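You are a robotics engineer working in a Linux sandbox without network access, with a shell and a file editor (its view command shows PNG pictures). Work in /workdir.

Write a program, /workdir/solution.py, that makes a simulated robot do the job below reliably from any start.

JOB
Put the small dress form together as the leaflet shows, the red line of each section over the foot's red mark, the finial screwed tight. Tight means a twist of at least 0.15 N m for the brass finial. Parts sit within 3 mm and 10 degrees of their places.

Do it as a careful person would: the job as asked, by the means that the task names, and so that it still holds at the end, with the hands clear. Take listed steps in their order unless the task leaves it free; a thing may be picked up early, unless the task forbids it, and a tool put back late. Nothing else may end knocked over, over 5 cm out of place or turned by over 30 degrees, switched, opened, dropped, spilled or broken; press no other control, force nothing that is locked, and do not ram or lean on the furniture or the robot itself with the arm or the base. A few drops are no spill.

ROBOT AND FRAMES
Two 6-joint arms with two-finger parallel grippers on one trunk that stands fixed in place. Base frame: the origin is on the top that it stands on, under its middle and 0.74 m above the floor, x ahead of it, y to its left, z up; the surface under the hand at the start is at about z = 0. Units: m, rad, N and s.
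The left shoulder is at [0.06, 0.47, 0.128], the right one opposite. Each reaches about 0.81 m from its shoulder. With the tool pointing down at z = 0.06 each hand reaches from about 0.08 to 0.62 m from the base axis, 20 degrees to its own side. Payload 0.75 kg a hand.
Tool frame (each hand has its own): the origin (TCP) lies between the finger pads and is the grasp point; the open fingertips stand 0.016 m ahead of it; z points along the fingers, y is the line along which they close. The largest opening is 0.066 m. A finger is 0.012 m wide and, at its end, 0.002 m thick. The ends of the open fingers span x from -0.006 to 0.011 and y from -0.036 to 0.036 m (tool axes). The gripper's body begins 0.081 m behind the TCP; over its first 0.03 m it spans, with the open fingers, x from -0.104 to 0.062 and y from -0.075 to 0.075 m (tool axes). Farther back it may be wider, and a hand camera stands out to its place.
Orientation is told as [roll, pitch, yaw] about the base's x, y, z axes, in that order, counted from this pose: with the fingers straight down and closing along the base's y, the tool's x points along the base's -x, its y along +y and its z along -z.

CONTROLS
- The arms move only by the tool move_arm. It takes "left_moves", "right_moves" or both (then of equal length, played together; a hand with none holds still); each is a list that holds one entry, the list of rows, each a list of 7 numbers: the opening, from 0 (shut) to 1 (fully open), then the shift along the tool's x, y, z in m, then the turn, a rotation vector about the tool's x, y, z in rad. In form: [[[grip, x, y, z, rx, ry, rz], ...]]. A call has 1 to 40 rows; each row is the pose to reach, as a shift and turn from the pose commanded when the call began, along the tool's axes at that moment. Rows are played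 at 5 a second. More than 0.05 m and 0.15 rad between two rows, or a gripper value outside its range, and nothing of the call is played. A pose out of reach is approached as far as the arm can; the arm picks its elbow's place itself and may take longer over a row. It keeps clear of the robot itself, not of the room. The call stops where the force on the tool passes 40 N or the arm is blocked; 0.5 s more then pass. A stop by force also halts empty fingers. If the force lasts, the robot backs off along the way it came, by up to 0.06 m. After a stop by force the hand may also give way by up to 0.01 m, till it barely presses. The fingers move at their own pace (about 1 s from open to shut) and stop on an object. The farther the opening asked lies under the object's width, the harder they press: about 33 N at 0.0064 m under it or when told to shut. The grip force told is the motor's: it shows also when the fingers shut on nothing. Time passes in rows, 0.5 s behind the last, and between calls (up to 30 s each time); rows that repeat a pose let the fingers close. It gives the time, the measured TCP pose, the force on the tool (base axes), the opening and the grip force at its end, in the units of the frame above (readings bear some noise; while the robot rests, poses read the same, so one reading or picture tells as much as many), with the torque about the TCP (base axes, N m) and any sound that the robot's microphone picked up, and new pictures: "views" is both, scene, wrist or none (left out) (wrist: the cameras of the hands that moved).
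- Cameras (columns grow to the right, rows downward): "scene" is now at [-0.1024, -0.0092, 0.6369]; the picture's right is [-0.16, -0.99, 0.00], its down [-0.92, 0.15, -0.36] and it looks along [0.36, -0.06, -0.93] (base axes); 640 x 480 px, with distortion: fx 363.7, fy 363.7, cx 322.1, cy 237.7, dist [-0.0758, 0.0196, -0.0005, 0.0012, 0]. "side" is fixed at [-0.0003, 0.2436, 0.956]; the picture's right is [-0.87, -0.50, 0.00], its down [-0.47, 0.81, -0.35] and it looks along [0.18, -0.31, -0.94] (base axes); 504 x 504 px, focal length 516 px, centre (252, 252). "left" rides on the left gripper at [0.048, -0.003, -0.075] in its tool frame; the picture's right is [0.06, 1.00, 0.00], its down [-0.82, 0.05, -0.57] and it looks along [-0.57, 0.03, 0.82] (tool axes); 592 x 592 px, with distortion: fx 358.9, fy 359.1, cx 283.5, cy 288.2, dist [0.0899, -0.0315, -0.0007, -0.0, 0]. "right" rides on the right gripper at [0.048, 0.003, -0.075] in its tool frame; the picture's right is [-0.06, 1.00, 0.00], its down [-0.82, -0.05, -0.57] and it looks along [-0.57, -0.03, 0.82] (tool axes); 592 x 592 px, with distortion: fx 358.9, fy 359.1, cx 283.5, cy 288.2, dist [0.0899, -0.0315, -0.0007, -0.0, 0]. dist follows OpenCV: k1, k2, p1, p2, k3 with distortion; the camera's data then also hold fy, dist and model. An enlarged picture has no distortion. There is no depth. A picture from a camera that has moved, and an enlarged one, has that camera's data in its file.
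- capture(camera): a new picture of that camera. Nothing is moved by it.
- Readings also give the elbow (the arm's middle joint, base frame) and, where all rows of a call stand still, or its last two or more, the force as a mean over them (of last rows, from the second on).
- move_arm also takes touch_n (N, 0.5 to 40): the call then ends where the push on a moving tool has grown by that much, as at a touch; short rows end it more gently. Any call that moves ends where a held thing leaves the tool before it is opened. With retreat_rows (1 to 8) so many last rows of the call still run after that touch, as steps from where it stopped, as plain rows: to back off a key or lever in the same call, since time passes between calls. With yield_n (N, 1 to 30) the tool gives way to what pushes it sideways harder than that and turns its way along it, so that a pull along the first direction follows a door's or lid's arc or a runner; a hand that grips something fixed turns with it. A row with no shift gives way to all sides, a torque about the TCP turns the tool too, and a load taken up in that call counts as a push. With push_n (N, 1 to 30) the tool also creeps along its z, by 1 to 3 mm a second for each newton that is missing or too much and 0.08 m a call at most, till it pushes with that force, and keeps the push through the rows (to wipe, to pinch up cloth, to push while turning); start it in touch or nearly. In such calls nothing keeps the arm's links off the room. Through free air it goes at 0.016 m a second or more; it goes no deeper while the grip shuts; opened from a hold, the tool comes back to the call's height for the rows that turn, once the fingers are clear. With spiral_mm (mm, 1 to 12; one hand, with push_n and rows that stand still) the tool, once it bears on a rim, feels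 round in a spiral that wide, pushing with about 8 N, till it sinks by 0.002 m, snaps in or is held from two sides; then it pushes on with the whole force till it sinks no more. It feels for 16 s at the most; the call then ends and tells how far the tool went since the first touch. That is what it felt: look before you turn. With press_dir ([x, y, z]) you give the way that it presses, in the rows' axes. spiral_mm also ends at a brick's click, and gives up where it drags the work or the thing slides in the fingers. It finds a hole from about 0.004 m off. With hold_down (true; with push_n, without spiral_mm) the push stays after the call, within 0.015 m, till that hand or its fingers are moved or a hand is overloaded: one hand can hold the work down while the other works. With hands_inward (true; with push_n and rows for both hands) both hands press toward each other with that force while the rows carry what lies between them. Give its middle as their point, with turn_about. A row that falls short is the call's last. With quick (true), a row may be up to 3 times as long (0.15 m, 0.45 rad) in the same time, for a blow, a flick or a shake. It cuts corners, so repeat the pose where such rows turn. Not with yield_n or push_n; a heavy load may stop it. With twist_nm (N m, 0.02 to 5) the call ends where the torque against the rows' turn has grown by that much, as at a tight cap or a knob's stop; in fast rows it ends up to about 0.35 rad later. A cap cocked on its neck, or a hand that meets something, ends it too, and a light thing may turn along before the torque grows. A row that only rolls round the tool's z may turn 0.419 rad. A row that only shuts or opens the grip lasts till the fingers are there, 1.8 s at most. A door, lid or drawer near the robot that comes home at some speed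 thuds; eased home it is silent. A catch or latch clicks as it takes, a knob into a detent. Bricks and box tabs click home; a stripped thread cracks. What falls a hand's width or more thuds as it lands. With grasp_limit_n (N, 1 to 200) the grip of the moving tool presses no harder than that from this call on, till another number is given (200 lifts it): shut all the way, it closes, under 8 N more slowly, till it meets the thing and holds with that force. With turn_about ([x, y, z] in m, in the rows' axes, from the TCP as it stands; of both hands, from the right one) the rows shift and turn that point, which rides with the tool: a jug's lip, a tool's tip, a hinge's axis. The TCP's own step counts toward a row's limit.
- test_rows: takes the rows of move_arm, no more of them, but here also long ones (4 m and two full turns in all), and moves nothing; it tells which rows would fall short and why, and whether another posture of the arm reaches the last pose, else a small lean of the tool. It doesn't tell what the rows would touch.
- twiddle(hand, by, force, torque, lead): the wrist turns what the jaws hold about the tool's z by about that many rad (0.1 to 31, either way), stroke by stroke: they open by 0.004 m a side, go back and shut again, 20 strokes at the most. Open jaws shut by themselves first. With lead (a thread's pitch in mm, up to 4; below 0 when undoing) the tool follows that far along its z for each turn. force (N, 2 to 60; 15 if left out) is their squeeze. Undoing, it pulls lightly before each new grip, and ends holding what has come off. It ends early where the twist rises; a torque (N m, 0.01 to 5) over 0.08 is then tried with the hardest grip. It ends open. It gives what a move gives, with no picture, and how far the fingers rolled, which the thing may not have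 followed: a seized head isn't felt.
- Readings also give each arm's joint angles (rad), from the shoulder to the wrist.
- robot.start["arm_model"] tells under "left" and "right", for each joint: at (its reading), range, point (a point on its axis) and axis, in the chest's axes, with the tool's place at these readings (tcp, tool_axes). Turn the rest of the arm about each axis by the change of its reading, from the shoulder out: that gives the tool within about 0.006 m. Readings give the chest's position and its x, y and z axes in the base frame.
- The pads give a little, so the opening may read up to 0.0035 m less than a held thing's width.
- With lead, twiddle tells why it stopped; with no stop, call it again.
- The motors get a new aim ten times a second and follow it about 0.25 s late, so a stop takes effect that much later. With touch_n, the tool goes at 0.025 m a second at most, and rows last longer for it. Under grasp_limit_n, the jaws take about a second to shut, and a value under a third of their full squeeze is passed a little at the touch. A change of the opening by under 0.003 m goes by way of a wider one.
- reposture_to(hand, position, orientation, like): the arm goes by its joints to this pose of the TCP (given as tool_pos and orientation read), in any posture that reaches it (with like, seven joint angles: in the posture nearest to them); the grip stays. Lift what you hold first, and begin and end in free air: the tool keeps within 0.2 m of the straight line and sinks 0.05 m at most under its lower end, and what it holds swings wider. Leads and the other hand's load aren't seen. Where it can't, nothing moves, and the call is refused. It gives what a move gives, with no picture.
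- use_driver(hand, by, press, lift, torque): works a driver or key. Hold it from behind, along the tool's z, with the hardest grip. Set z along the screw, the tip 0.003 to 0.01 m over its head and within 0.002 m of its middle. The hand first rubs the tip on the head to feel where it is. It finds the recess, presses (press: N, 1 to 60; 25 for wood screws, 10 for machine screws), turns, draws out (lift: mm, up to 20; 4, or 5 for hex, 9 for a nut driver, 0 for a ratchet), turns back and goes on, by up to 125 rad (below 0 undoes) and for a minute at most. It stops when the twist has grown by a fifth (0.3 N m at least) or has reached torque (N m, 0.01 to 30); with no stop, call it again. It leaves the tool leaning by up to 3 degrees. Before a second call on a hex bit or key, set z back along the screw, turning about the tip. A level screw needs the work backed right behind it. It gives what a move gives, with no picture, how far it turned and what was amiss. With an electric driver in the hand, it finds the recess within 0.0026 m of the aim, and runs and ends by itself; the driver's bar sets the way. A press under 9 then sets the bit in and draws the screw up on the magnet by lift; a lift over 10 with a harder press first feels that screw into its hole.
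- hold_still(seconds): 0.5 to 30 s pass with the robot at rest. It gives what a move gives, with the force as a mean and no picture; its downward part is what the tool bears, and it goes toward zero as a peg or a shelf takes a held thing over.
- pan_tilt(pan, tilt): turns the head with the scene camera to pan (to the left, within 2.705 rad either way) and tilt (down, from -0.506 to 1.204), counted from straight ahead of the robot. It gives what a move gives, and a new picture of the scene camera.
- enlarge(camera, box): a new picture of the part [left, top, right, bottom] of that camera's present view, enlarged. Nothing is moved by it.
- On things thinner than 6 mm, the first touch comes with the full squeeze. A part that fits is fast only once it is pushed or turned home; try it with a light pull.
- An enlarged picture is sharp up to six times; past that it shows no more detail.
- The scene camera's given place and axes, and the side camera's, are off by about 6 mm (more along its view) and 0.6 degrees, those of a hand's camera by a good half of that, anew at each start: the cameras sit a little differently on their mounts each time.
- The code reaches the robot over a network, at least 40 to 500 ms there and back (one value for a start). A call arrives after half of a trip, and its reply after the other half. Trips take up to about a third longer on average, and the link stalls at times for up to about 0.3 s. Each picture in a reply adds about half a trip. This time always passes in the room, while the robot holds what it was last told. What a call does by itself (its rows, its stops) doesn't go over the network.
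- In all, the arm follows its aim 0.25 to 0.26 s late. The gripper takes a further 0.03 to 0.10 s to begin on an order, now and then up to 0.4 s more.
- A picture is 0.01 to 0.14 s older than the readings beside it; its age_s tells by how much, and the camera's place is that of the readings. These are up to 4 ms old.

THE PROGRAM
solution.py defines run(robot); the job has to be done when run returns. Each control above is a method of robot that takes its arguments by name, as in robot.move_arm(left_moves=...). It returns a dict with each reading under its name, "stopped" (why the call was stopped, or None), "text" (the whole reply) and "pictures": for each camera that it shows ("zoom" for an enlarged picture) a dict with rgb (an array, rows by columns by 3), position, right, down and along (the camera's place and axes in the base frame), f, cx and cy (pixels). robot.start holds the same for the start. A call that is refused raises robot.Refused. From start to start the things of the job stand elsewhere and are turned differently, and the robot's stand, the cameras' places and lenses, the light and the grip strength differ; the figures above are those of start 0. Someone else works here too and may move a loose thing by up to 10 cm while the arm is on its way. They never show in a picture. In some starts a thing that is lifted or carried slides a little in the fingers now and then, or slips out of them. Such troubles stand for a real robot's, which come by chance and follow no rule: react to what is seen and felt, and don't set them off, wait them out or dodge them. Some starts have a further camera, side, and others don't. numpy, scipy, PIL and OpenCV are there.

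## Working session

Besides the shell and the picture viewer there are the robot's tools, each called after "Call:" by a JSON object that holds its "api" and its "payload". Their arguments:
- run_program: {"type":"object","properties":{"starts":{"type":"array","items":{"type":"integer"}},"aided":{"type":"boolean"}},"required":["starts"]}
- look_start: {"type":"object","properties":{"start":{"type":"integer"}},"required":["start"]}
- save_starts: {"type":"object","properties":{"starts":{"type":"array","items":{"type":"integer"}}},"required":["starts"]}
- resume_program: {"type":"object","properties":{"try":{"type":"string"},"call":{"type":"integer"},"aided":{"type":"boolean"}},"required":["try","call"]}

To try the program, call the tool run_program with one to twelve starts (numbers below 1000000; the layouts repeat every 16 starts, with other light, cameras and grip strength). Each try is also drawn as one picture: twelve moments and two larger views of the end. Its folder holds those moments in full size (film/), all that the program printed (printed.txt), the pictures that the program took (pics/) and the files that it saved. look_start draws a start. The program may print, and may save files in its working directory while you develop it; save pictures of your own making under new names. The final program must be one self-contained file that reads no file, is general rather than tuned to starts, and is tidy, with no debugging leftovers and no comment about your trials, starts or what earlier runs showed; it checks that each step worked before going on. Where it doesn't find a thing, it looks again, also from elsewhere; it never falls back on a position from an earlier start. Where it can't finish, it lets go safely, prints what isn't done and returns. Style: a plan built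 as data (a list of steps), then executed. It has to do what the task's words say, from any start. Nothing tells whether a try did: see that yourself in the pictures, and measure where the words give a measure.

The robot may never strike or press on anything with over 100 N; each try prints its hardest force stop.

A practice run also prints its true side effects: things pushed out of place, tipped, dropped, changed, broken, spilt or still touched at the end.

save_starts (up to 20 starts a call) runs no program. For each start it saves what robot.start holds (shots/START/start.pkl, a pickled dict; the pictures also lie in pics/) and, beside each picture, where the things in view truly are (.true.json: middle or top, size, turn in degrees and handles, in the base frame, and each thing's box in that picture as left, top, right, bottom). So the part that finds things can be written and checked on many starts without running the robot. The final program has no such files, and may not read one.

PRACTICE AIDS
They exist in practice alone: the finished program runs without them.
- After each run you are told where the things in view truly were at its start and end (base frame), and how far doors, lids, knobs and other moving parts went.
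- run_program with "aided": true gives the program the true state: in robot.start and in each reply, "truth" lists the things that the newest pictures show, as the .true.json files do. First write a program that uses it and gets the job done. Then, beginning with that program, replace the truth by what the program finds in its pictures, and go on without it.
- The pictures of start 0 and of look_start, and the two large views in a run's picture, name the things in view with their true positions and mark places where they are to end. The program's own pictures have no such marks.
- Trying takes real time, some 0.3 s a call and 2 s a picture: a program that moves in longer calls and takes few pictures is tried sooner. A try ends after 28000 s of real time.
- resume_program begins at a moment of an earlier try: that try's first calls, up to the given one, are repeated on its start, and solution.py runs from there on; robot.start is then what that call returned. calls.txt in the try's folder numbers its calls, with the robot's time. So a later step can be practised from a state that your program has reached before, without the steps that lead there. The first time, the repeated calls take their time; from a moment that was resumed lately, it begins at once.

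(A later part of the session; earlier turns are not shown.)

```bash
cd /workdir && cat src/h_hand.py src/i_room.py src/j_cell.py
```

```text
# ---------------------------------------------------------------- moving a hand

class Trouble(Exception):
    """Something didn't go as planned."""


class Servos:
    """Learns how far the joints come to rest off their aims.

    Each has a droop, a give under load and a friction, and for either direction a rest that holds only near by.
    """

    def __init__(self):
        self.terms = np.c_[[0, 0.2, 0.22, 0, 0, 0], [0, 0.12, 0.04, 0.5, 0.4, 0], [0.26, 0.75, 0.4, 0.15, 0.18, 0.33],
                           np.zeros((6, 2))] * DEG
        self.P = np.tile(np.diag([0.2, 0.08, 0.15, 0.2, 0.2]) ** 2 * DEG ** 2, (6, 1, 1))

    @staticmethod
    def factors(q, ways):
        return np.c_[np.ones(6), gravity_torques(q), -ways, (1 + ways) / 2, (1 - ways) / 2]

    def lag(self, q, ways):
        return np.sum(self.terms * self.factors(q, ways), 1)

    def travel(self, kept):
        scale = np.array([1, 1, 1, kept, kept])
        self.terms *= scale
        self.P = self.P * np.outer(scale, scale) + np.diag([0.05, 0, 0, 0.2, 0.2]) ** 2 * DEG ** 2 * (1 - kept ** 2)

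    def learn(self, q, ways, lag):
        for joint, h in enumerate(self.factors(q, ways)):
            if abs(ways[joint]) == 1:
                P = self.P[joint] + np.diag(h * [0, 0, 0, 1, 1]) * (0.1 * DEG) ** 2
                gain = P @ h / (h @ P @ h + (0.03 * DEG) ** 2)
                self.terms[joint] += gain * (lag[joint] - h @ self.terms[joint])
                self.P[joint] = P - np.outer(gain, h @ P)


def between(A, B, t):
    return nudged(A, t * twist_between(A, B))


def apart(A, B, arm=0.1):
    """How far two poses differ, in m, with a turn counted at this distance."""
    twist = twist_between(A, B)
    return np.hypot(norm(twist[:3]), arm * norm(twist[3:]))


def paced(line, pace):
    """Joint angles, a set for each row, that run along the line from rest to rest."""
    poses = [tool_pose(q) for q in line]
    steps = [max(apart(A, B, 0.28) / (0.032 * pace), abs(change).max() / 0.13, 1e-9)
             for A, B, change in zip(poses, poses[1:], np.diff(line, axis=0))]
    run = np.r_[0, np.cumsum(steps)]
    speeds = np.arange(1, int(run[-1]) + 5)
    speeds = np.minimum(np.minimum(speeds, speeds[::-1]), 3)
    return np.stack([np.interp(np.cumsum(speeds) / speeds.sum() * run[-1], run, angles) for angles in line.T], 1)


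class Hand:
    SLACK = np.r_[[0.4 * MM] * 3, [0.08 * DEG] * 3]

    def __init__(self, cell, side):
        self.cell, self.side, start, add = cell, side, cell.robot.start, cell.belief.add
        self.outward = 1 if side == "left" else -1
        self.base = pose(None, start["chest position"] + np.array(start["arm_model"][side]["point"][1]))
        self.shoulder = add(Frame(self.base), np.r_[[5 * MM] * 3, [0.6 * DEG] * 3])
        self.linkage = add(Linkage(self.shoulder), np.r_[[2.0] * 6, 0, 0.07, 0.07, 0.4, 0.4, 0.4] * DEG)
        self.tool = add(Frame(np.eye(4), self.linkage), self.SLACK)
        self.mount = inverse(self.read_pose(start)) @ told_pose(start["pictures"][side])
        self.camera = add(Frame(self.mount, self.tool), np.r_[[3.5 * MM] * 3, [0.35 * DEG] * 3])
        self.servos, self.ways, self.held = Servos(), np.zeros(6), None
        self.grip, self.aim, self.aim_known = 1.0, self.read_pose(start), False
        self.rest = pose(DOWN, self.base[:3, 3] + [0.27, 0, 0.15])
        self.read(start)

    def read_pose(self, reply):
        R = Rotation.from_euler("xyz", reply[f"{self.side}_orientation"]).as_matrix()
        return pose(R @ DOWN, reply[f"{self.side}_tool_pos"])

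    def read(self, reply):
        self.width = reply[f"{self.side}_grip_width"]
        read = joints_for(inverse(self.base) @ self.read_pose(reply))
        kept = np.exp(-norm(read - self.linkage.read) / 0.4)
        self.linkage.read = read
        self.linkage.nudge(0)
        self.cell.belief.fade(self.tool, kept, self.SLACK)
        self.tool.local = between(np.eye(4), self.tool.local, kept)

    @property
    def q(self):
        return self.linkage.q

    @property
    def T(self):
        return self.tool.T

    def joints(self, T):
        """The true joint angles for a true pose of the tool, or None where it is out of reach."""
        q = joints_for(inverse(self.shoulder.T) @ T @ inverse(self.tool.local))
        return q if within_range(q - self.linkage.errors[:6]) and within_range(q) else None

    def line(self, A, B, step=8 * MM):
        """The joint angles along a straight line, or None where the arm can't follow it."""
        line = [self.joints(between(A, B, t)) for t in np.linspace(0, 1, int(apart(A, B) / step) + 2)]
        if all(q is not None for q in line) and abs(np.diff(line, axis=0)).max() < 0.25 + 12 * step:
            return np.array(line)

    def pieces(self, q, opening):
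        """The shape, the pose and the margin of each piece of the arm, the fingers last."""
        links = [self.shoulder.T @ T for T in link_poses(q)]
        return ([(shape, links[link], margin) for link, shape, margin in BODY]
                + [(shape, links[3] @ pose(None, (0, side * opening / 2, 0)), 2 * MM) for side, shape in FINGERS.items()])

    def aim_for(self, q, ways):
        read = q - self.linkage.error(q)
        return self.base @ tool_pose(read - self.servos.lag(read, ways))

    def lose_aim(self):
        """After a call that chose its own end, the commanded pose can only be guessed."""
        self.aim, self.aim_known = self.aim_for(self.q, 0 * self.ways), False

    def regain_aim(self):
        if not self.aim_known:
            aim = self.aim_for(self.q, 0 * self.ways)
            orientation = Rotation.from_matrix(aim[:3, :3] @ DOWN).as_euler("xyz")
            like = np.insert(self.linkage.read * [-self.outward, 1, 1, -self.outward, 1, -self.outward], 2, 0)
            self.cell.call("reposture_to", hand=self.side, position=aim[:3, 3].tolist(),
                           orientation=orientation.tolist(), like=like.tolist())
            self.aim, self.aim_known = aim, True

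    def play(self, aims, **options):
        for part in np.array_split(aims, (len(aims) + 39) // 40):
            rows = [[self.grip, *T[:3, 3].tolist(), *turn_of(T[:3, :3]).tolist()] for T in inverse(self.aim) @ part]
            reply = self.cell.call("move_arm", **{f"{self.side}_moves": [rows]}, **options)
            self.aim = part[-1]
            if reply["stopped"]:
                self.lose_aim()
                raise Trouble(f"the {self.side} hand was {reply['stopped']}")

    def follow(self, lines, pace=1.0, free=True, **options):
        """Moves along lines of true joint angles, each joint led by its friction and at last left without strain."""
        path, ways, aims = np.vstack([paced(line, pace) for line in lines]), np.zeros(6), []
        if free:
            self.servos.travel(np.exp(-norm(path[-1] - self.q) / 0.4))
        for before, q in zip([self.q, *path], path):
            ways = np.clip(ways + (q - before) / (0.04 * DEG), -1, 1)
            aims.append(self.aim_for(q, ways))
        self.ways = ways
        self.play(np.array(aims + aims[-1:] * 2 + [self.aim_for(path[-1], 0 * ways)]), **options)
        if free:
            self.servos.learn(self.linkage.read, ways, self.linkage.read - joints_for(inverse(self.base) @ aims[-1]))

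    def glide(self, T, pace=0.4, **options):
        """Moves straight to the pose."""
        goal, line = self.joints(T), self.line(self.T, T)
        if goal is None:
            raise Trouble(f"the {self.side} hand can't reach that far")
        if line is None and apart(self.T, T) > 30 * MM:
            raise Trouble(f"the {self.side} hand can't go straight there")
        self.follow([np.linspace(self.q, goal, 4) if line is None else line], pace, **options)

    def settle(self, T, within=0.8 * MM, tries=5, **options):
        """Moves straight to the pose, and again till the readings agree with it."""
        for _ in range(tries):
            if apart(self.T, T) > within:
                self.glide(T, **options)

    def open_to(self, width):
        self.grip = float(np.clip(width / OPENING, 0, 1))
        self.play(np.array([self.aim] * 3))


# ---------------------------------------------------------------- keeping clear

def strain(q):
    """A cost that grows as joints near their ends or the arm nears a singular posture."""
    if q is None:
        return np.inf
    return np.sum(np.exp((LOWEST - q) / 0.2) + np.exp((q - HIGHEST) / 0.1))


class Room:
    """Everything that one hand has to keep off. Poses, by name, may stand in for those of things; None leaves one out."""
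    FAR = 38 * MM

    def __init__(self, cell, hand, **poses):
        self.hand, self.cell = hand, cell
        solids = [(t.shape, poses.get(t.name, t.T)) for t in cell.found() if "board" not in t.name and t is not hand.held]
        solids += cell.fixtures()
        solids += [piece[:2] for other in cell.hands if other is not hand for piece in other.pieces(other.q, other.width)]
        clouds = [apply(T, shape.cloud) for shape, T in solids if T is not None]
        self.tree = cKDTree(np.vstack(clouds + [cell.clutter]), balanced_tree=False, compact_nodes=False)

    def distance(self, X, margin):
        return self.tree.query(X, distance_upper_bound=self.FAR + margin)[0].min() - margin

    def height(self, X):
        X = X[X[:, 2] < 2 * self.FAR]
        return (X[:, 2] - self.cell.floor(X, 2 * MM)).min(initial=np.inf)

    def gap(self, q, opening, load=None, grasping=False):
        """How much more than they must the arm and its load keep off everything, the arm itself included."""
        pieces = self.hand.pieces(q, opening) + ([(load.shape, self.hand.shoulder.T @ tool_pose(q) @ load.local, 2 * MM)]
                                                 if load else [])
        clouds, gap = [apply(T, shape.cloud[::len(shape.cloud) // 1500 + 1]) for shape, T, _ in pieces], self.FAR
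        outer = np.vstack(clouds[3:])[::5]
        for shape, T, margin in pieces[:2]:
            if max(solid.depth(apply(inverse(T), outer)).max() for solid in shape.solids) > -margin:
                return -1.0
        for X, (shape, _, margin) in zip(clouds, pieces):
            height = self.height(X)
            if grasping and shape in FINGERS.values():
                gap = min(gap, 2 * self.distance(X, margin) if height > 0.7 * MM else -1.0)
            else:
                gap = min(gap, self.distance(X, margin), height - margin)
        return gap

    def gap_along(self, A, B, opening):
        line = self.hand.line(A, B, 18 * MM + apart(A, B) / 20)
        gap = -1.0 if line is None else self.FAR
        for q in [] if line is None else line:
            if gap > 0:
                gap = min(gap, self.gap(q, opening, grasping=True))
        return gap

    def standoff(self, T, opening):
        """The gap that is kept on the way between the tool's pose and the best place to come from, and that place."""
        back = unit(np.cross(T[:3, 1], UP))
        back *= np.sign(back @ (T[:3, 0] * 0.1 - T[:3, 2]))
        best = (-1.0, T)
        for rank, way in enumerate([-T[:3, 2] * 55 * MM, UP * 60 * MM, back * 50 * MM + UP * 8 * MM]):
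            if best[0] < 5 * MM:
                gap = self.gap_along(T, shifted(T, way), opening) * 0.7 ** rank
                best = max(best, (gap, shifted(T, way)), key=lambda option: option[0])
        return best

    def route(self, goal, opening, load, margin):
        """Lines of joint angles to the goal that keep the margin, except near their ends."""
        hand, start, random = self.hand, self.hand.q, np.random.default_rng(0)
        reach = np.array([0.45, 0.45, 0.4, 0.15, 0.22, 0.12])
        ends = [(q, min(self.gap(q, opening, load), margin) - 2 * MM) for q in (start, goal)]

        def free(q):
            needed = min(margin, *(gap + 0.12 * norm((q - end) * reach) for end, gap in ends))
            return self.gap(q, opening, load) > needed

        def passable(a, b):
            count = int(norm((a - b) * reach) / (8 * MM + margin / 2)) + 2
            return all(free(a + (b - a) * (k + 0.5) / count) for k in random.permutation(count))

        rest = hand.joints(hand.rest)
        nearby = [hand.joints(shifted(T, UP * rise + unit(hand.base[:3, 3] - T[:3, 3]) * inward))
                  for T in (hand.T, hand.shoulder.T @ tool_pose(goal))
                  for rise, inward in ((0.06, 0), (0.13, 0), (0.02, 0.07), (0.1, 0.12))]
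        nodes, known = [start, goal], {}
        for spread in (0, 0.02, 0.04, 0.06, 0.09, 0.12):
            mixes = random.dirichlet([1, 1, 0.6], 30) @ [start, goal, rest] + random.normal(0, spread / reach, (30, 6))
            nodes += [q for q in (mixes if spread else nearby) if q is not None and within_range(q) and free(q)]
            cost = norm((np.array(nodes)[:, None] - nodes) * reach) + 0.05
            for _ in range(60):
                for (i, j), clear in known.items():
                    cost[i, j] = cost[j, i] = cost[i, j] if clear else 0
                before, way = dijkstra(cost, indices=0, return_predecessors=True)[1], [1]
                while way[0] > 0:
                    way.insert(0, before[way[0]])
                if way[0] < 0:
                    break
                for i, j in zip(way, way[1:]):
                    if (i, j) not in known:
                        known[i, j] = passable(nodes[i], nodes[j])
                    if not known[i, j]:
                        break
                else:
                    return [np.linspace(nodes[i], nodes[j], 25) for i, j in zip(way, way[1:])]
        raise Trouble(f"the {hand.side} hand has no free way")


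# ---------------------------------------------------------------- the robot and what it knows of the table

class Cell:
    def __init__(self, robot):
        self.robot, self.belief = robot, Belief()
        self.things = {name: self.belief.add(Thing(name)) for name in LOOKS}
        self.foot, self.pole = self.things["foot"], self.things["pole"]
        self.hands = [Hand(self, side) for side in ("left", "right")]
        self.head = self.belief.add(Frame(np.eye(4)))
        self.scene = self.belief.add(Frame(np.eye(4), self.head), np.r_[[7 * MM] * 3, [0.7 * DEG] * 3])
        self.lens, self.rests, self.clutter = None, None, np.zeros((0, 3))

    def call(self, control, **arguments):
        try:
            reply = getattr(self.robot, control)(**arguments)
        except self.robot.Refused as refusal:
            raise Trouble(f"{control} was refused: {refusal}") from refusal
        if "left_tool_pos" in reply:
            for hand in self.hands:
                hand.read(reply)
        return reply

    def found(self):
        return [thing for thing in self.things.values() if thing.found]

    def fixtures(self):
        """The shapes and poses of the robot's own posts and of the pole's rests."""
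        rests = [] if self.rests is None else [(RESTS, self.things["pole board"].T @ self.rests)]
        return [(MAST, np.eye(4)), *rests] + [(PEDESTAL, hand.base) for hand in self.hands]

    def floor(self, X, grown=0.0):
        """The height of the table or of a board under each point."""
        z = np.zeros(len(X))
        for board in self.found():
            if "board" in board.name:
                z[np.all(abs(apply(inverse(board.T), X)[:, :2]) < board.shape.box[1, :2] + grown, 1)] = board.shape.height
        return z

    def flat_under(self, X):
        """The height of the floor under these points, or None if a board's edge runs there."""
        low, high = self.floor(X, -3 * MM).min(), self.floor(X, 3 * MM).max()
        return low if low == high else None

    def hiders(self, view, thing=None):
        things = [(t.shape, t.T, 0.7 * MM) for t in self.found() if t is not thing and "board" not in t.name]
        arms = [(shape, T, margin + 2 * MM) for hand in self.hands
                for shape, T, margin in hand.pieces(hand.q, hand.width)[-2 if view.camera is hand.camera else 0:]]
        return things + arms + [(shape, T, MM) for shape, T in self.fixtures()]

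    # pictures

    def aim_head(self):
        self.lens = self.call("pan_tilt", pan=0.0, tilt=1.1)["pictures"]["scene"]
        self.head.local = told_pose(self.lens)
        return View(self.lens, self.scene)

    def enlarged(self, corners):
        """The scene camera's picture between two corners, given as slopes to its axis."""
        bent = corners * (1 + self.lens["dist"][0] * np.sum(corners ** 2, 1))[:, None]
        box = bent * self.lens["f"] + [self.lens["cx"], self.lens["cy"]]
        size = np.array(self.lens["rgb"].shape[1::-1])
        box = np.clip(box + np.maximum(-box[0], 0) - np.maximum(box[1] - size, 0), 0, size)
        picture = self.call("enlarge", camera="scene", box=box.ravel().astype(int).tolist())["pictures"]["zoom"]
        self.head.local = told_pose(picture)
        return picture

    def overview(self, columns, rows):
        """The table as the scene camera shows it, put together from so many enlarged pictures."""
        u, v = np.linspace(-0.78, 0.78, columns + 1), np.linspace(-0.3, 0.48, rows + 1)
        tiles = [self.enlarged(np.array([[u[i] - 0.02, v[k] - 0.015], [u[i + 1] + 0.02, v[k + 1] + 0.015]]))
                 for k in range(rows) for i in range(columns)]
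        return View(stitched(tiles), self.scene)

    def close_up(self, *points):
        Y = apply(inverse(self.scene.T), np.array(points))
        slopes = Y[:, :2] / Y[:, 2:]
        half = np.array([4, 3]) * max(0.037, *((np.ptp(slopes, axis=0) + 0.16) / [8, 6]))
        return View(self.enlarged((slopes.min(0) + slopes.max(0)) / 2 + [-half, half]), self.scene)

    def capture(self, hand):
        return View(self.call("capture", camera=hand.side)["pictures"][hand.side], hand.camera)

    # what pictures tell

    def sight(self, view, thing, starts=()):
        """Measures the thing where it is believed to be. Tells whether it is there, or None if it isn't in sight."""
        shape, prior, hiders = thing.shape, thing.T, self.hiders(view, thing)
        trace = view.trace(shape, prior, hiders)
        if len(trace) < 15:
            return None
        spot, extent = trace[:, 0].mean(0), norm(trace[:, 0].std(0))
        blur = (0.8 if "board" in thing.name else 0.25) * MM
        misfit = scatter(prior, blur, blur / extent, prior @ pose(None, spot))
        covariance = self.belief.covariance(thing, view.camera) + misfit
        doubt = self.belief.doubt(thing, view.camera, spot)
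        sightings = []
        for T in [prior, *starts]:
            if doubt * view.scale(apply(T, spot)) > 2:
                T, _ = view.slide(T, trace, min(3 * doubt, 0.1), 0.7 * MM + doubt / 12,
                                  patches(view, thing, T) if doubt > 8 * MM else ())
            sightings.append(view.fit(shape, T, prior, covariance, hiders, (8, 5, 3, 2, 1.3, 1.3)[2 * (doubt < MM):]))
        best = max(sightings, key=lambda sighting: sighting.share)
        miss = twist_between(prior, best.T)
        if best.count < 15 or best.share < 0.45 or miss @ np.linalg.solve(covariance, miss) > 40:
            whole = view.inside(view.project(thing.middle)) and len(trace) > 0.4 * len(view.trace(shape, prior))
            return False if whole else None
        soften = np.linalg.inv(np.eye(6) + best.weight @ misfit)
        self.belief.fuse(thing, view.camera, best.T, soften @ best.weight, soften @ best.pull)
        if len(shape.red):
            self.check_front(view, thing, hiders)
        return True

    def check_front(self, view, thing, hiders):
        """Adds up the evidence for the side that the red line is on, and turns the thing round if it is against."""
        turned = thing.T @ HALF_TURN
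        thing.front += red_vote(view, thing.shape, thing.T, hiders) - red_vote(view, thing.shape, turned, hiders)
        if thing.front < -10 and thing.parent is None:
            self.place(view, thing, turned)
            thing.front *= -1

    def look(self, view, things=None):
        """Measures all these things that the picture shows, and returns those that are missing from it."""
        return [thing for thing in things or self.found() if thing.name != "leaflet" and self.sight(view, thing) is False]

    def place(self, view, thing, T):
        """Starts afresh with the thing lying where the picture shows it."""
        self.belief.put(thing, T)
        self.belief.loosen(thing, *rest_spreads(thing, T))
        sighting = view.fit(thing.shape, T, T, self.belief.covariance(thing, view.camera), self.hiders(view, thing), (2, 1.3))
        misfit = scatter(T, *((0.01, 0.1) if thing.name == "leaflet" else (0.5 * MM, 2 * DEG)), T)
        self.belief.fuse(thing, view.camera, sighting.T, np.linalg.solve(np.eye(6) + sighting.weight @ misfit, sighting.weight))
        thing.found = True
        self.ground(thing)

    def ground(self, thing):
        """Takes in that a thing which stands upright on an even floor stands level on it."""
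        T = thing.T
        z = 0.0 if thing.name in FLAT else self.flat_under(apply(T, thing.shape.cloud[thing.shape.cloud[:, 2] < MM]))
        if z is not None and angle_between(T[:3, 2], UP) < 20 * DEG and abs(T[2, 3] - z) < 15 * MM:
            level_pose = pose(swing(T[:3, 2], UP) @ T[:3, :3], [*T[:2, 3], z])
            self.belief.pin(thing, None, level_pose, [1, 1, 0.3 * MM], [0.3 * DEG, 0.3 * DEG, 10], pose(None, T[:3, 3]))

    def best_candidate(self, view, thing):
        def slack(T):
            G = lever(T[:3, 3] - view.eye)
            return G @ self.belief.covariance(view.camera) @ G.T

        return (candidates(view, thing, self.hiders(view, thing), slack) or [(0.0, None)])[0]

    def find(self, view, thing):
        """Searches the picture for the thing; a small or doubtful one is looked at again from close up."""
        thing.found, thing.front = False, 0.0
        score, T = self.best_candidate(view, thing)
        if score > 0.3 and view.camera is self.scene and thing.name not in (*FLAT, "pole"):
            if score < 0.8 or not len(thing.shape.red):
                view = self.close_up(apply(T, thing.shape.middle))
                score, T = self.best_candidate(view, thing)
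        if score > (0.25 if thing.name == "leaflet" else 0.5):
            self.place(view, thing, T)

    def find_clutter(self, view):
        """Notes large coloured patches that are none of the things, as heaps to keep off."""
        step = 8 * MM
        grid = np.stack(np.meshgrid(np.arange(0, 0.66, step), np.arange(-0.66, 0.66, step), [0.01]), -1)[:, :, 0]
        pixels = view.project(grid)
        coloured = (norm(view.sample(view.shades, pixels)[..., 1:]) > 0.25) & view.inside(pixels)
        coloured &= self.floor(grid.reshape(-1, 3), 15 * MM).reshape(coloured.shape) == 0
        heaps = cv2.morphologyEx(coloured.astype(np.uint8), cv2.MORPH_OPEN, np.ones((9, 9), np.uint8))
        near = cv2.dilate(heaps, np.ones((11, 11), np.uint8))
        spots = grid[(near > 0) & coloured]
        spots = spots[in_sight(spots, view.eye, self.hiders(view))]
        self.clutter = np.vstack([spots + UP * rise for rise in (0, 0.015, 0.03)])
```

```bash
cd /workdir && cat src/k_holds.py src/m_work.py src/p_form.py src/z_plan.py
```

```text
# ---------------------------------------------------------------- choosing holds

@dataclass
class Grip:
    """How a thing may be held. A place is a height on its axis and how far ahead of the TCP that lies, in mm."""
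    places: tuple
    spins: range
    best_angle: float
    angles: tuple = (0, 15, 30, 45, 56, 62, 75, 90, 110, 130, -15, -30, -45, -56)


ANY_SPIN, ACROSS = range(0, 360, 15), range(0, 360, 180)
GRIPS = {
    "pole": Grip(((130, 3), (130, 11)), range(0, 360, 90), 66, (56, 62, 68, 75, 90, 105, -50, -60, -75, -90)),
    "column": Grip(((19, 4),), ANY_SPIN, 58),
    "hip": Grip(((23, 2), (27, 5), (37, 5)), ACROSS, 58),
    "waist": Grip(((22, 2), (26, 5), (36, 5)), ACROSS, 56),
    "bust": Grip(((26, 2), (30, 5), (37, 5)), ACROSS, 50),
    "neck": Grip(((11, 4),), ANY_SPIN, 30),
    "plate": Grip(((5, 5),), ANY_SPIN, 15),
    "finial": Grip(((16.5, 4), (16.5, 9)), ANY_SPIN, 0),
}


class Hold:
    """A hand and its tool's pose in the frame of a thing, with the costs of that for fitting and for carrying it."""

    def __init__(self, hand, grasp, width, cost=0.0, shakiness=0.0):
        self.hand, self.grasp, self.width, self.cost, self.shakiness = hand, grasp, width, cost, shakiness
        self.opening = min(OPENING, width + 18 * MM)

    def strain(self, T, rise):
        """The joints' cost of holding the thing at T and of rising with it."""
        tool = T @ self.grasp
        low = strain(self.hand.joints(tool))
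        return low if low == np.inf else low + strain(self.hand.joints(shifted(tool, UP * rise)))

    def risk(self, room, T, rise):
        """The cost of how close to other things that takes the hand, coming or going empty included."""
        tool = T @ self.grasp
        gap = room.gap_along(tool, shifted(tool, UP * rise), self.width)
        gap = min(gap, room.standoff(tool, self.opening)[0]) if gap > 0 else gap
        return 3 * np.exp(-gap / (4 * MM)) if gap > 0 else np.inf


def holds_of(thing, hands, grip):
    cloud, holds = thing.shape.cloud, []
    for spin, angle, (rank, (height, pad)) in itertools.product(grip.spins, grip.angles, enumerate(grip.places)):
        R = pointing(spin * DEG, angle * DEG)
        across = cloud[abs(cloud[:, 2] - height * MM) < 10 * MM] @ R[:, 1]
        grasp = pose(R, (UP * height - R[:, 2] * pad) * MM + R[:, 1] * (across.min() + across.max()) / 2)
        if abs(angle) < 65:
            grasp[2, 3] += max(0, 1.7 * MM - apply(grasp, FINGERS[1].cloud)[:, 2].min())
        holds += [Hold(hand, grasp, np.ptp(across), abs(angle - grip.best_angle) / 60 + 0.4 * rank, 0.8 * rank)
                  for hand in hands]
    return holds


def cheapest(options, further, count):
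    """The first few options (cost, ...) in order whose further cost, which is slow to reckon, is finite; the best first."""
    chosen = []
    for cost, *option in sorted(options, key=lambda option: option[0]):
        if cost == np.inf or len(chosen) == count:
            break
        cost += further(*option)
        if cost < np.inf:
            chosen.append((cost, *option))
    return sorted(chosen, key=lambda option: option[0])


class Chooser:
    """Finds a hold that takes a thing to one of its goals, or first to a spot from where another hold can."""
    LIFT = 40 * MM

    def __init__(self, cell, thing, lift=LIFT):
        self.cell, self.thing, self.lift = cell, thing, lift
        self.rooms = {hand: Room(cell, hand, **{thing.name: None}) for hand in cell.hands}
        self.holds, self.risks = holds_of(thing, cell.hands, GRIPS[thing.name]), {}

    def risk(self, hold, T, rise):
        key = hold, T.tobytes()
        if key not in self.risks:
            self.risks[key] = hold.risk(self.rooms[hold.hand], T, rise)
        return self.risks[key]

    def taking(self, hold):
        """The cost of a hold where the thing lies. Those like one that has failed cost more."""
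        failed = sum(hand is hold.hand and apart(grasp, hold.grasp) < 45 * MM for hand, grasp in self.thing.failed)
        return hold.strain(self.thing.T, self.lift) + hold.shakiness + 1.5 * failed

    def givings(self, goals, rise, upright):
        steepest = -np.cos((1 if upright else 70) * DEG)
        return [(hold.cost + hold.strain(goal, rise), hold, goal) for hold in self.holds for goal in goals
                if hold.grasp[2, 2] < steepest]

    def direct(self, givings, rise):
        taking = {hold: self.taking(hold) for hold in {option[1] for option in givings if option[0] < np.inf}}
        options = [(cost + taking[hold], hold, goal) for cost, hold, goal in givings if hold in taking]

        def risk(hold, goal):
            first = self.risk(hold, self.thing.T, self.lift)
            return first if first == np.inf else first + self.risk(hold, goal, rise)

        return cheapest(options, risk, 10)

    def spots(self):
        """The cost and the place of free and even spots."""
        cell, room = self.cell, self.rooms[self.cell.hands[0]]
        ring = np.array([level(a) for a in np.arange(12) * np.pi / 6]) * (self.thing.shape.box[1, 0] + 8 * MM)
        spots = []
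        for x, y in itertools.product(np.arange(0.08, 0.4, 0.02), np.arange(-0.32, 0.33, 0.02)):
            z = cell.flat_under(ring + [x, y, 0])
            free = room.tree.query([x, y, 15 * MM])[0] - ring[0, 0]
            if z is not None and free > 15 * MM:
                away = norm(self.thing.middle[:2] - [x, y])
                spots.append((np.exp(-free / 0.04) + away / 0.6, np.array([x, y, z])))
        chosen = []
        for cost, spot in sorted(spots, key=lambda option: option[0]):
            if all(norm(spot - other) > 55 * MM for _, other in chosen):
                chosen.append((cost, spot))
        return chosen

    def rest_poses(self, hold, tilt, spots):
        """The cost and the pose for the ways in which a hold can put the thing down at this tilt."""
        shape, poses = self.thing.shape, []
        for side in (0, np.pi)[:1 + (tilt != 0)]:
            R = about_x(tilt * DEG) @ about_z(side - heading(hold.grasp[:3, 1]))
            offset = R @ shape.middle * [1, 1, 0] + UP * (shape.cloud @ R[2]).min()
            if (R @ hold.grasp[:3, 2])[2] < -np.cos(66 * DEG):
                poses += [(cost, pose(about_z(yaw), spot) @ pose(R, -offset))
                          for cost, spot in spots for yaw in np.arange(12) * np.pi / 6]
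        return [(cost + hold.strain(T, self.LIFT), T) for cost, T in poses]

    def by_way_of(self, tilt, seconds):
        """Holds and rest poses at this tilt from which one of the second holds, if any are given, can go on."""
        spots = self.spots()
        usable = [hold for hold in self.holds if self.rest_poses(hold, tilt, spots[:1])]
        firsts = [option for hand in self.cell.hands for option in cheapest(
            [(self.taking(hold) + abs(hold.grasp[2, 2] + 1) / 2, hold) for hold in usable if hold.hand is hand],
            lambda hold: self.risk(hold, self.thing.T, self.lift), 12)[:3]]
        options = []
        for first_cost, hold in firsts:
            for cost, T in self.rest_poses(hold, tilt, spots):
                if cost < np.inf:
                    nexts = [(more + second.strain(T, self.LIFT), second) for more, second in seconds] or [(0, hold)]
                    options += [(first_cost + cost + more, hold, T, second)
                                for more, second in sorted(nexts, key=lambda option: option[0])[:2]]

        def risk(hold, T, second):
            last = self.risk(second, T, self.LIFT)
            return last if last == np.inf else last + self.risk(hold, T, self.LIFT)

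        return cheapest(options, risk, 10)

    def choose(self, goals, rise, upright):
        """A hold, and the pose to put the thing down in, or None if it can go straight to a goal."""
        givings = self.givings(goals, rise, upright)
        direct = self.direct(givings, rise)
        if direct and direct[0][0] < 3.5:
            return direct[0][1], None
        seconds = [option[:2] for hand in self.cell.hands for option in cheapest(
            [option for option in givings if option[1].hand is hand], lambda hold, goal: self.risk(hold, goal, rise), 8)[:4]]
        if not seconds:
            raise Trouble(f"neither hand can bring the {self.thing.name} to its place")
        tilts, leaning = self.thing.looks.tilts, angle_between(self.thing.T[:3, 2], UP) / DEG
        staged = self.by_way_of(tilts[0], seconds)
        if direct and (not staged or direct[0][0] < staged[0][0] + 1):
            return direct[0][1], None
        for tilt in tilts[1:]:
            if not staged and 0 < tilt < leaning + 20 and not len(self.thing.shape.red):
                staged = self.by_way_of(tilt, [])
        if not staged:
            raise Trouble(f"neither hand can take the {self.thing.name} as it lies")
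        return staged[0][1:3]


# ---------------------------------------------------------------- looking, taking and putting down

class Worker:
    """The robot's plain skills."""

    def __init__(self, robot):
        self.cell = Cell(robot)
        self.belief, self.things, self.hands = self.cell.belief, self.cell.things, self.cell.hands

    def travel(self, hand, T):
        """Goes there round everything, giving the more room the less the arm is known."""
        goal = hand.joints(T)
        if goal is None:
            raise Trouble(f"the {hand.side} hand can't reach that far")
        margin = 16 * MM + min(self.belief.doubt(hand.tool, self.cell.foot, np.zeros(3)), 20 * MM)
        hand.follow(Room(self.cell, hand).route(goal, hand.width, hand.held, margin))

    def withdraw(self, hand):
        if apart(hand.T, hand.rest) > 50 * MM:
            self.travel(hand, hand.rest)
        hand.regain_aim()

    def clear_view(self):
        """Draws both hands up and back from the table before anything is known of it."""
        for hand in self.hands:
            hand.regain_aim()
            hand.follow([np.linspace(hand.q, hand.joints(hand.rest), 25)])

    def survey(self):
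        cell, plain = self.cell, self.cell.aim_head()
        view = cell.overview(3, 2)
        for thing in self.things.values():
            cell.find(plain if thing.name == "leaflet" else view, thing)
        if cell.pole.found and self.things["pole board"].found:
            cell.rests = inverse(self.things["pole board"].T) @ cell.pole.T
        cell.find_clutter(plain)

    def viewpoints(self, hand, point, distance, azimuths):
        """Tool poses, with room around them, from which the hand's camera looks at the point along those azimuths."""
        room = Room(self.cell, hand)
        margin = 20 * MM + self.belief.doubt(hand.tool, self.cell.foot, np.zeros(3)) / 2
        for azimuth, tilt in itertools.product(azimuths, (0, 25 * DEG, -25 * DEG)):
            R = pointing(azimuth, tilt)
            T = pose(R, point - R @ apply(hand.mount, UP * distance))
            q = hand.joints(T)
            if strain(q) < 0.7 and room.gap(q, OPENING) > min(margin, 28 * MM):
                yield T

    def view_from(self, hand, T):
        self.travel(hand, T)
        return self.cell.look(self.cell.capture(hand))

    def calibrate(self, hand):
        """Shows the things to the hand's camera from postures far apart, which teaches the arm's errors."""
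        cell, visited = self.cell, []
        near = sorted((t for t in cell.found() if t.name in GRIPS), key=lambda t: norm(t.middle - hand.base[:3, 3]))
        for rank, thing in enumerate([cell.foot, near[0], cell.foot, near[1], near[2]]):
            facing = heading(thing.middle - hand.base[:3, 3])
            azimuths = facing + np.arange(-4, 5) * 30 * DEG * (rank > 0)
            options = list(self.viewpoints(hand, thing.middle, 0.24 if rank else 0.32, np.unique(azimuths)))
            if options:
                T = max(options, key=lambda T: min((norm(hand.joints(T) - q) for q in visited), default=0))
                self.view_from(hand, T)
                visited.append(hand.q)
        self.withdraw(hand)

    def confirm_front(self, thing):
        """Looks at the side where the red line should be, unless enough of it has been seen."""
        for hand in sorted(self.hands, key=lambda hand: norm(thing.middle - hand.base[:3, 3])):
            if len(thing.shape.red) and thing.front < 25:
                azimuths = heading(thing.T[:3, 1]) + np.array([0, 180, 35, -35, 145, -145]) * DEG
                for T in itertools.islice(self.viewpoints(hand, thing.middle, 0.22, azimuths), 1):
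                    self.view_from(hand, T)
                    self.withdraw(hand)

    def check_table(self):
        """Makes sure that all things lie where they are believed to, and finds those that don't."""
        cell = self.cell
        missing = cell.look(cell.overview(2, 1))
        if missing or len(cell.found()) < len(self.things):
            view = cell.overview(3, 2)
            for thing in missing and cell.look(view, missing):
                thing.found = False
            for thing in self.things.values():
                if not thing.found and thing.name != "leaflet":
                    cell.find(view, thing)

    def approach(self, hold, thing):
        """Brings the open hand round the thing, after a look at it from near by."""
        hand = hold.hand

        def standoff():
            gap, T = Room(self.cell, hand, **{thing.name: None}).standoff(thing.T @ hold.grasp, hold.opening)
            if gap <= 0:
                raise Trouble(f"there is no room to take the {thing.name}")
            return T

        hand.open_to(hold.opening)
        self.travel(hand, standoff())
        view = self.cell.capture(hand)
        if not self.cell.sight(view, thing):
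            raise Trouble(f"the {thing.name} isn't where it was")
        self.cell.look(view, [other for other in self.cell.found() if other is not thing])
        hand.settle(standoff(), 1.5 * MM, 3)
        hand.settle(thing.T @ hold.grasp, 0.8 * MM, 4)

    def pick(self, hold, thing, lift):
        hand = hold.hand
        self.approach(hold, thing)
        hand.open_to(0)
        if not -9 * MM < hand.width - hold.width < 4 * MM:
            raise Trouble(f"the fingers closed to {hand.width / MM:.0f} mm on the {thing.name}")
        self.belief.attach(thing, hand.tool)
        hand.held = thing
        self.belief.loosen(thing, 1.5 * MM, 3 * DEG, hand.T)
        hand.glide(shifted(hand.T, UP * lift))
        self.check_hold(hand)

    def check_hold(self, hand):
        """Measures how the thing sits in the fingers, where it may have slid. Returns the picture."""
        thing, view = hand.held, self.cell.capture(hand)
        self.belief.loosen(thing, np.array([1, 0.3, 1]) * MM, np.array([0.5, 1.5, 0.5]) * DEG, hand.T)
        if not self.cell.sight(view, thing):
            self.belief.loosen(thing, np.array([8, 1, 8]) * MM, np.array([3, 15, 5]) * DEG, hand.T)
            starts = [hand.T @ pose(about_y(a * DEG)) @ thing.local for a in (-30, -20, -10, 10, 20, 30)]
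            if not self.cell.sight(view, thing, starts):
                raise Trouble(f"the {thing.name} isn't seen in the fingers")
        return view

    def let_go(self, hand, parent=None):
        """Opens the fingers and backs away from the thing."""
        thing, opening = hand.held, min(OPENING, hand.width + 18 * MM)
        hand.open_to(opening)
        if thing:
            self.belief.attach(thing, parent)
            self.belief.loosen(thing, 1.5 * MM, 3 * DEG, thing.T)
            hand.held = None
        gap, T = Room(self.cell, hand, **({thing.name: None} if thing else {})).standoff(hand.T, opening)
        hand.glide(T if gap > 0 else shifted(hand.T, -hand.T[:3, 2] * 40 * MM))

    def set_down(self, hand, T):
        thing = hand.held
        self.travel(hand, shifted(T, UP * Chooser.LIFT) @ inverse(thing.local))
        view = self.check_hold(hand)
        self.cell.look(view, [other for other in self.cell.found() if other is not thing])
        hand.settle(shifted(T, UP * 5 * MM) @ inverse(thing.local), 1.5 * MM, 2)
        hand.glide(shifted(T, -UP * 0.5 * MM) @ inverse(thing.local), 0.15, free=False)
        self.let_go(hand)
        self.cell.sight(self.cell.capture(hand), thing)
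        self.cell.ground(thing)


# ---------------------------------------------------------------- the dress form

@dataclass
class Joint:
    """A part, what it goes onto, and the heights in mm on that at which its underside enters and comes to rest."""
    part: str
    base: str
    entry: float
    seat: float


STUD_TIP = 272.3


class Builder(Worker):
    def goals(self, joint):
        """The poses in which the part sits right."""
        base, foot = self.things[joint.base], self.cell.foot
        goals = [base.T @ pose(about_z(k * np.pi / 2), UP * joint.seat * MM) for k in range(4)]
        return [T for T in goals if not len(SHAPES[joint.part].red) or T[:3, 0] @ foot.T[:3, 0] > 0.7]

    def rise(self, joint):
        """How high over its seat the part is brought before it is lined up."""
        return (joint.entry - joint.seat + (11 if joint.part == "finial" else 20)) * MM

    def seated(self, joint):
        thing = self.things[joint.part]
        misses = [twist_between(goal, thing.T) for goal in self.goals(joint)]
        return thing.found and any(norm(m[:2]) < 3 * MM and abs(m[2]) < 2 * MM and norm(m[3:]) < 9 * DEG for m in misses)

    def loosen_stand(self, amount):
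        """Allows for the foot having slid and the pole having rocked in it."""
        foot, pole = self.cell.foot, self.cell.pole
        self.belief.loosen(foot, np.array([1, 1, 0.05]) * amount * MM, np.array([0.1, 0.1, 0.7]) * amount * DEG, foot.T)
        if pole.parent is foot:
            self.belief.loosen(pole, 0.1 * MM, np.array([0.25, 0.25, 1]) * amount * DEG, foot.T @ pose(None, UP * 0.04))

    def stack(self):
        """The foot and what has been put on it."""
        return [t for t in self.cell.found() if t is self.cell.foot or t.parent in (self.cell.foot, self.cell.pole)]

    def line_up(self, hand, joint, from_head):
        """Measures the held part and what it goes onto."""
        cell, base = self.cell, self.things[joint.base]
        views = [self.check_hold(hand)]
        if from_head:
            views.append(cell.close_up(hand.held.middle, apply(base.T, UP * (joint.entry - 25) * MM)))
        seen = []
        for view in views:
            seen += [cell.sight(view, thing) for thing in self.stack() if thing is base]
            cell.look(view, [t for t in self.stack() if t is not base] + [hand.held] * (view.camera is cell.scene))
        if False in seen and True not in seen:
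            raise Trouble(f"the {base.name} isn't where it was")

    def bring_over(self, hand, joint):
        """Brings the held part just over its entry. Returns the tool's pose as a function of its height over the seat."""
        thing, base, rise = hand.held, self.things[joint.base], self.rise(joint)
        hold, room = Hold(hand, inverse(thing.local), hand.width), Room(self.cell, hand)
        options = cheapest([(hold.strain(goal, rise), goal) for goal in self.goals(joint)],
                           lambda goal: hold.risk(room, goal, rise), 4)
        if not options:
            raise Trouble(f"the {thing.name} can't be fitted as it is held")
        seat, entry = inverse(base.T) @ options[0][1], (joint.entry - joint.seat) * MM

        def tool_at(height):
            return base.T @ shifted(seat, UP * height) @ inverse(thing.local)

        self.travel(hand, tool_at(rise))
        self.line_up(hand, joint, from_head=True)
        hand.settle(tool_at(entry + 8 * MM), 1.5 * MM, 2)
        self.line_up(hand, joint, from_head=False)
        hand.settle(tool_at(entry + 4 * MM), 0.7 * MM, 5)
        return tool_at

    def slide_on(self, hand, joint):
        thing, base, entry = hand.held, self.things[joint.base], (joint.entry - joint.seat) * MM
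        tool_at = self.bring_over(hand, joint)
        if entry > 28 * MM:
            hand.glide(tool_at(entry - 20 * MM), 0.15, free=False)
            self.loosen_stand(1)
            self.line_up(hand, joint, from_head=False)
        hand.glide(tool_at(-0.5 * MM), 0.3, free=False)
        self.let_go(hand, base)
        self.loosen_stand(2)
        self.cell.look(self.cell.capture(hand), self.stack())

    def fetch(self, joint):
        """Takes the part in a hold that can fit it, putting it down between holds as needed. Returns the hand."""
        thing = self.things[joint.part]
        for _ in range(4):
            self.check_table()
            if not thing.found:
                raise Trouble(f"the {thing.name} isn't found")
            self.confirm_front(thing)
            hold, spot = Chooser(self.cell, thing).choose(self.goals(joint), self.rise(joint), thing.name == "finial")
            self.pick(hold, thing, Chooser.LIFT)
            if spot is None:
                return hold.hand
            self.set_down(hold.hand, spot)
            self.withdraw(hold.hand)
        raise Trouble(f"no good hold on the {thing.name} was reached")

    def fit_part(self, joint):
        hand = self.fetch(joint)
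        self.slide_on(hand, joint)
        self.withdraw(hand)
        print(joint.part, self.seated(joint))


# ---------------------------------------------------------------- the plan

JOINTS = [Joint("pole", "foot", 40, 10)] + [
    Joint(part, "pole", STUD_TIP, seat)
    for part, seat in (("column", 34), ("hip", 70), ("waist", 120), ("bust", 162), ("neck", 233), ("plate", 253))]


def run(robot):
    builder = Builder(robot)
    builder.clear_view()
    builder.survey()
    for hand in builder.hands:
        builder.calibrate(hand)
    for joint in JOINTS[:3]:
        builder.fit_part(joint)
```

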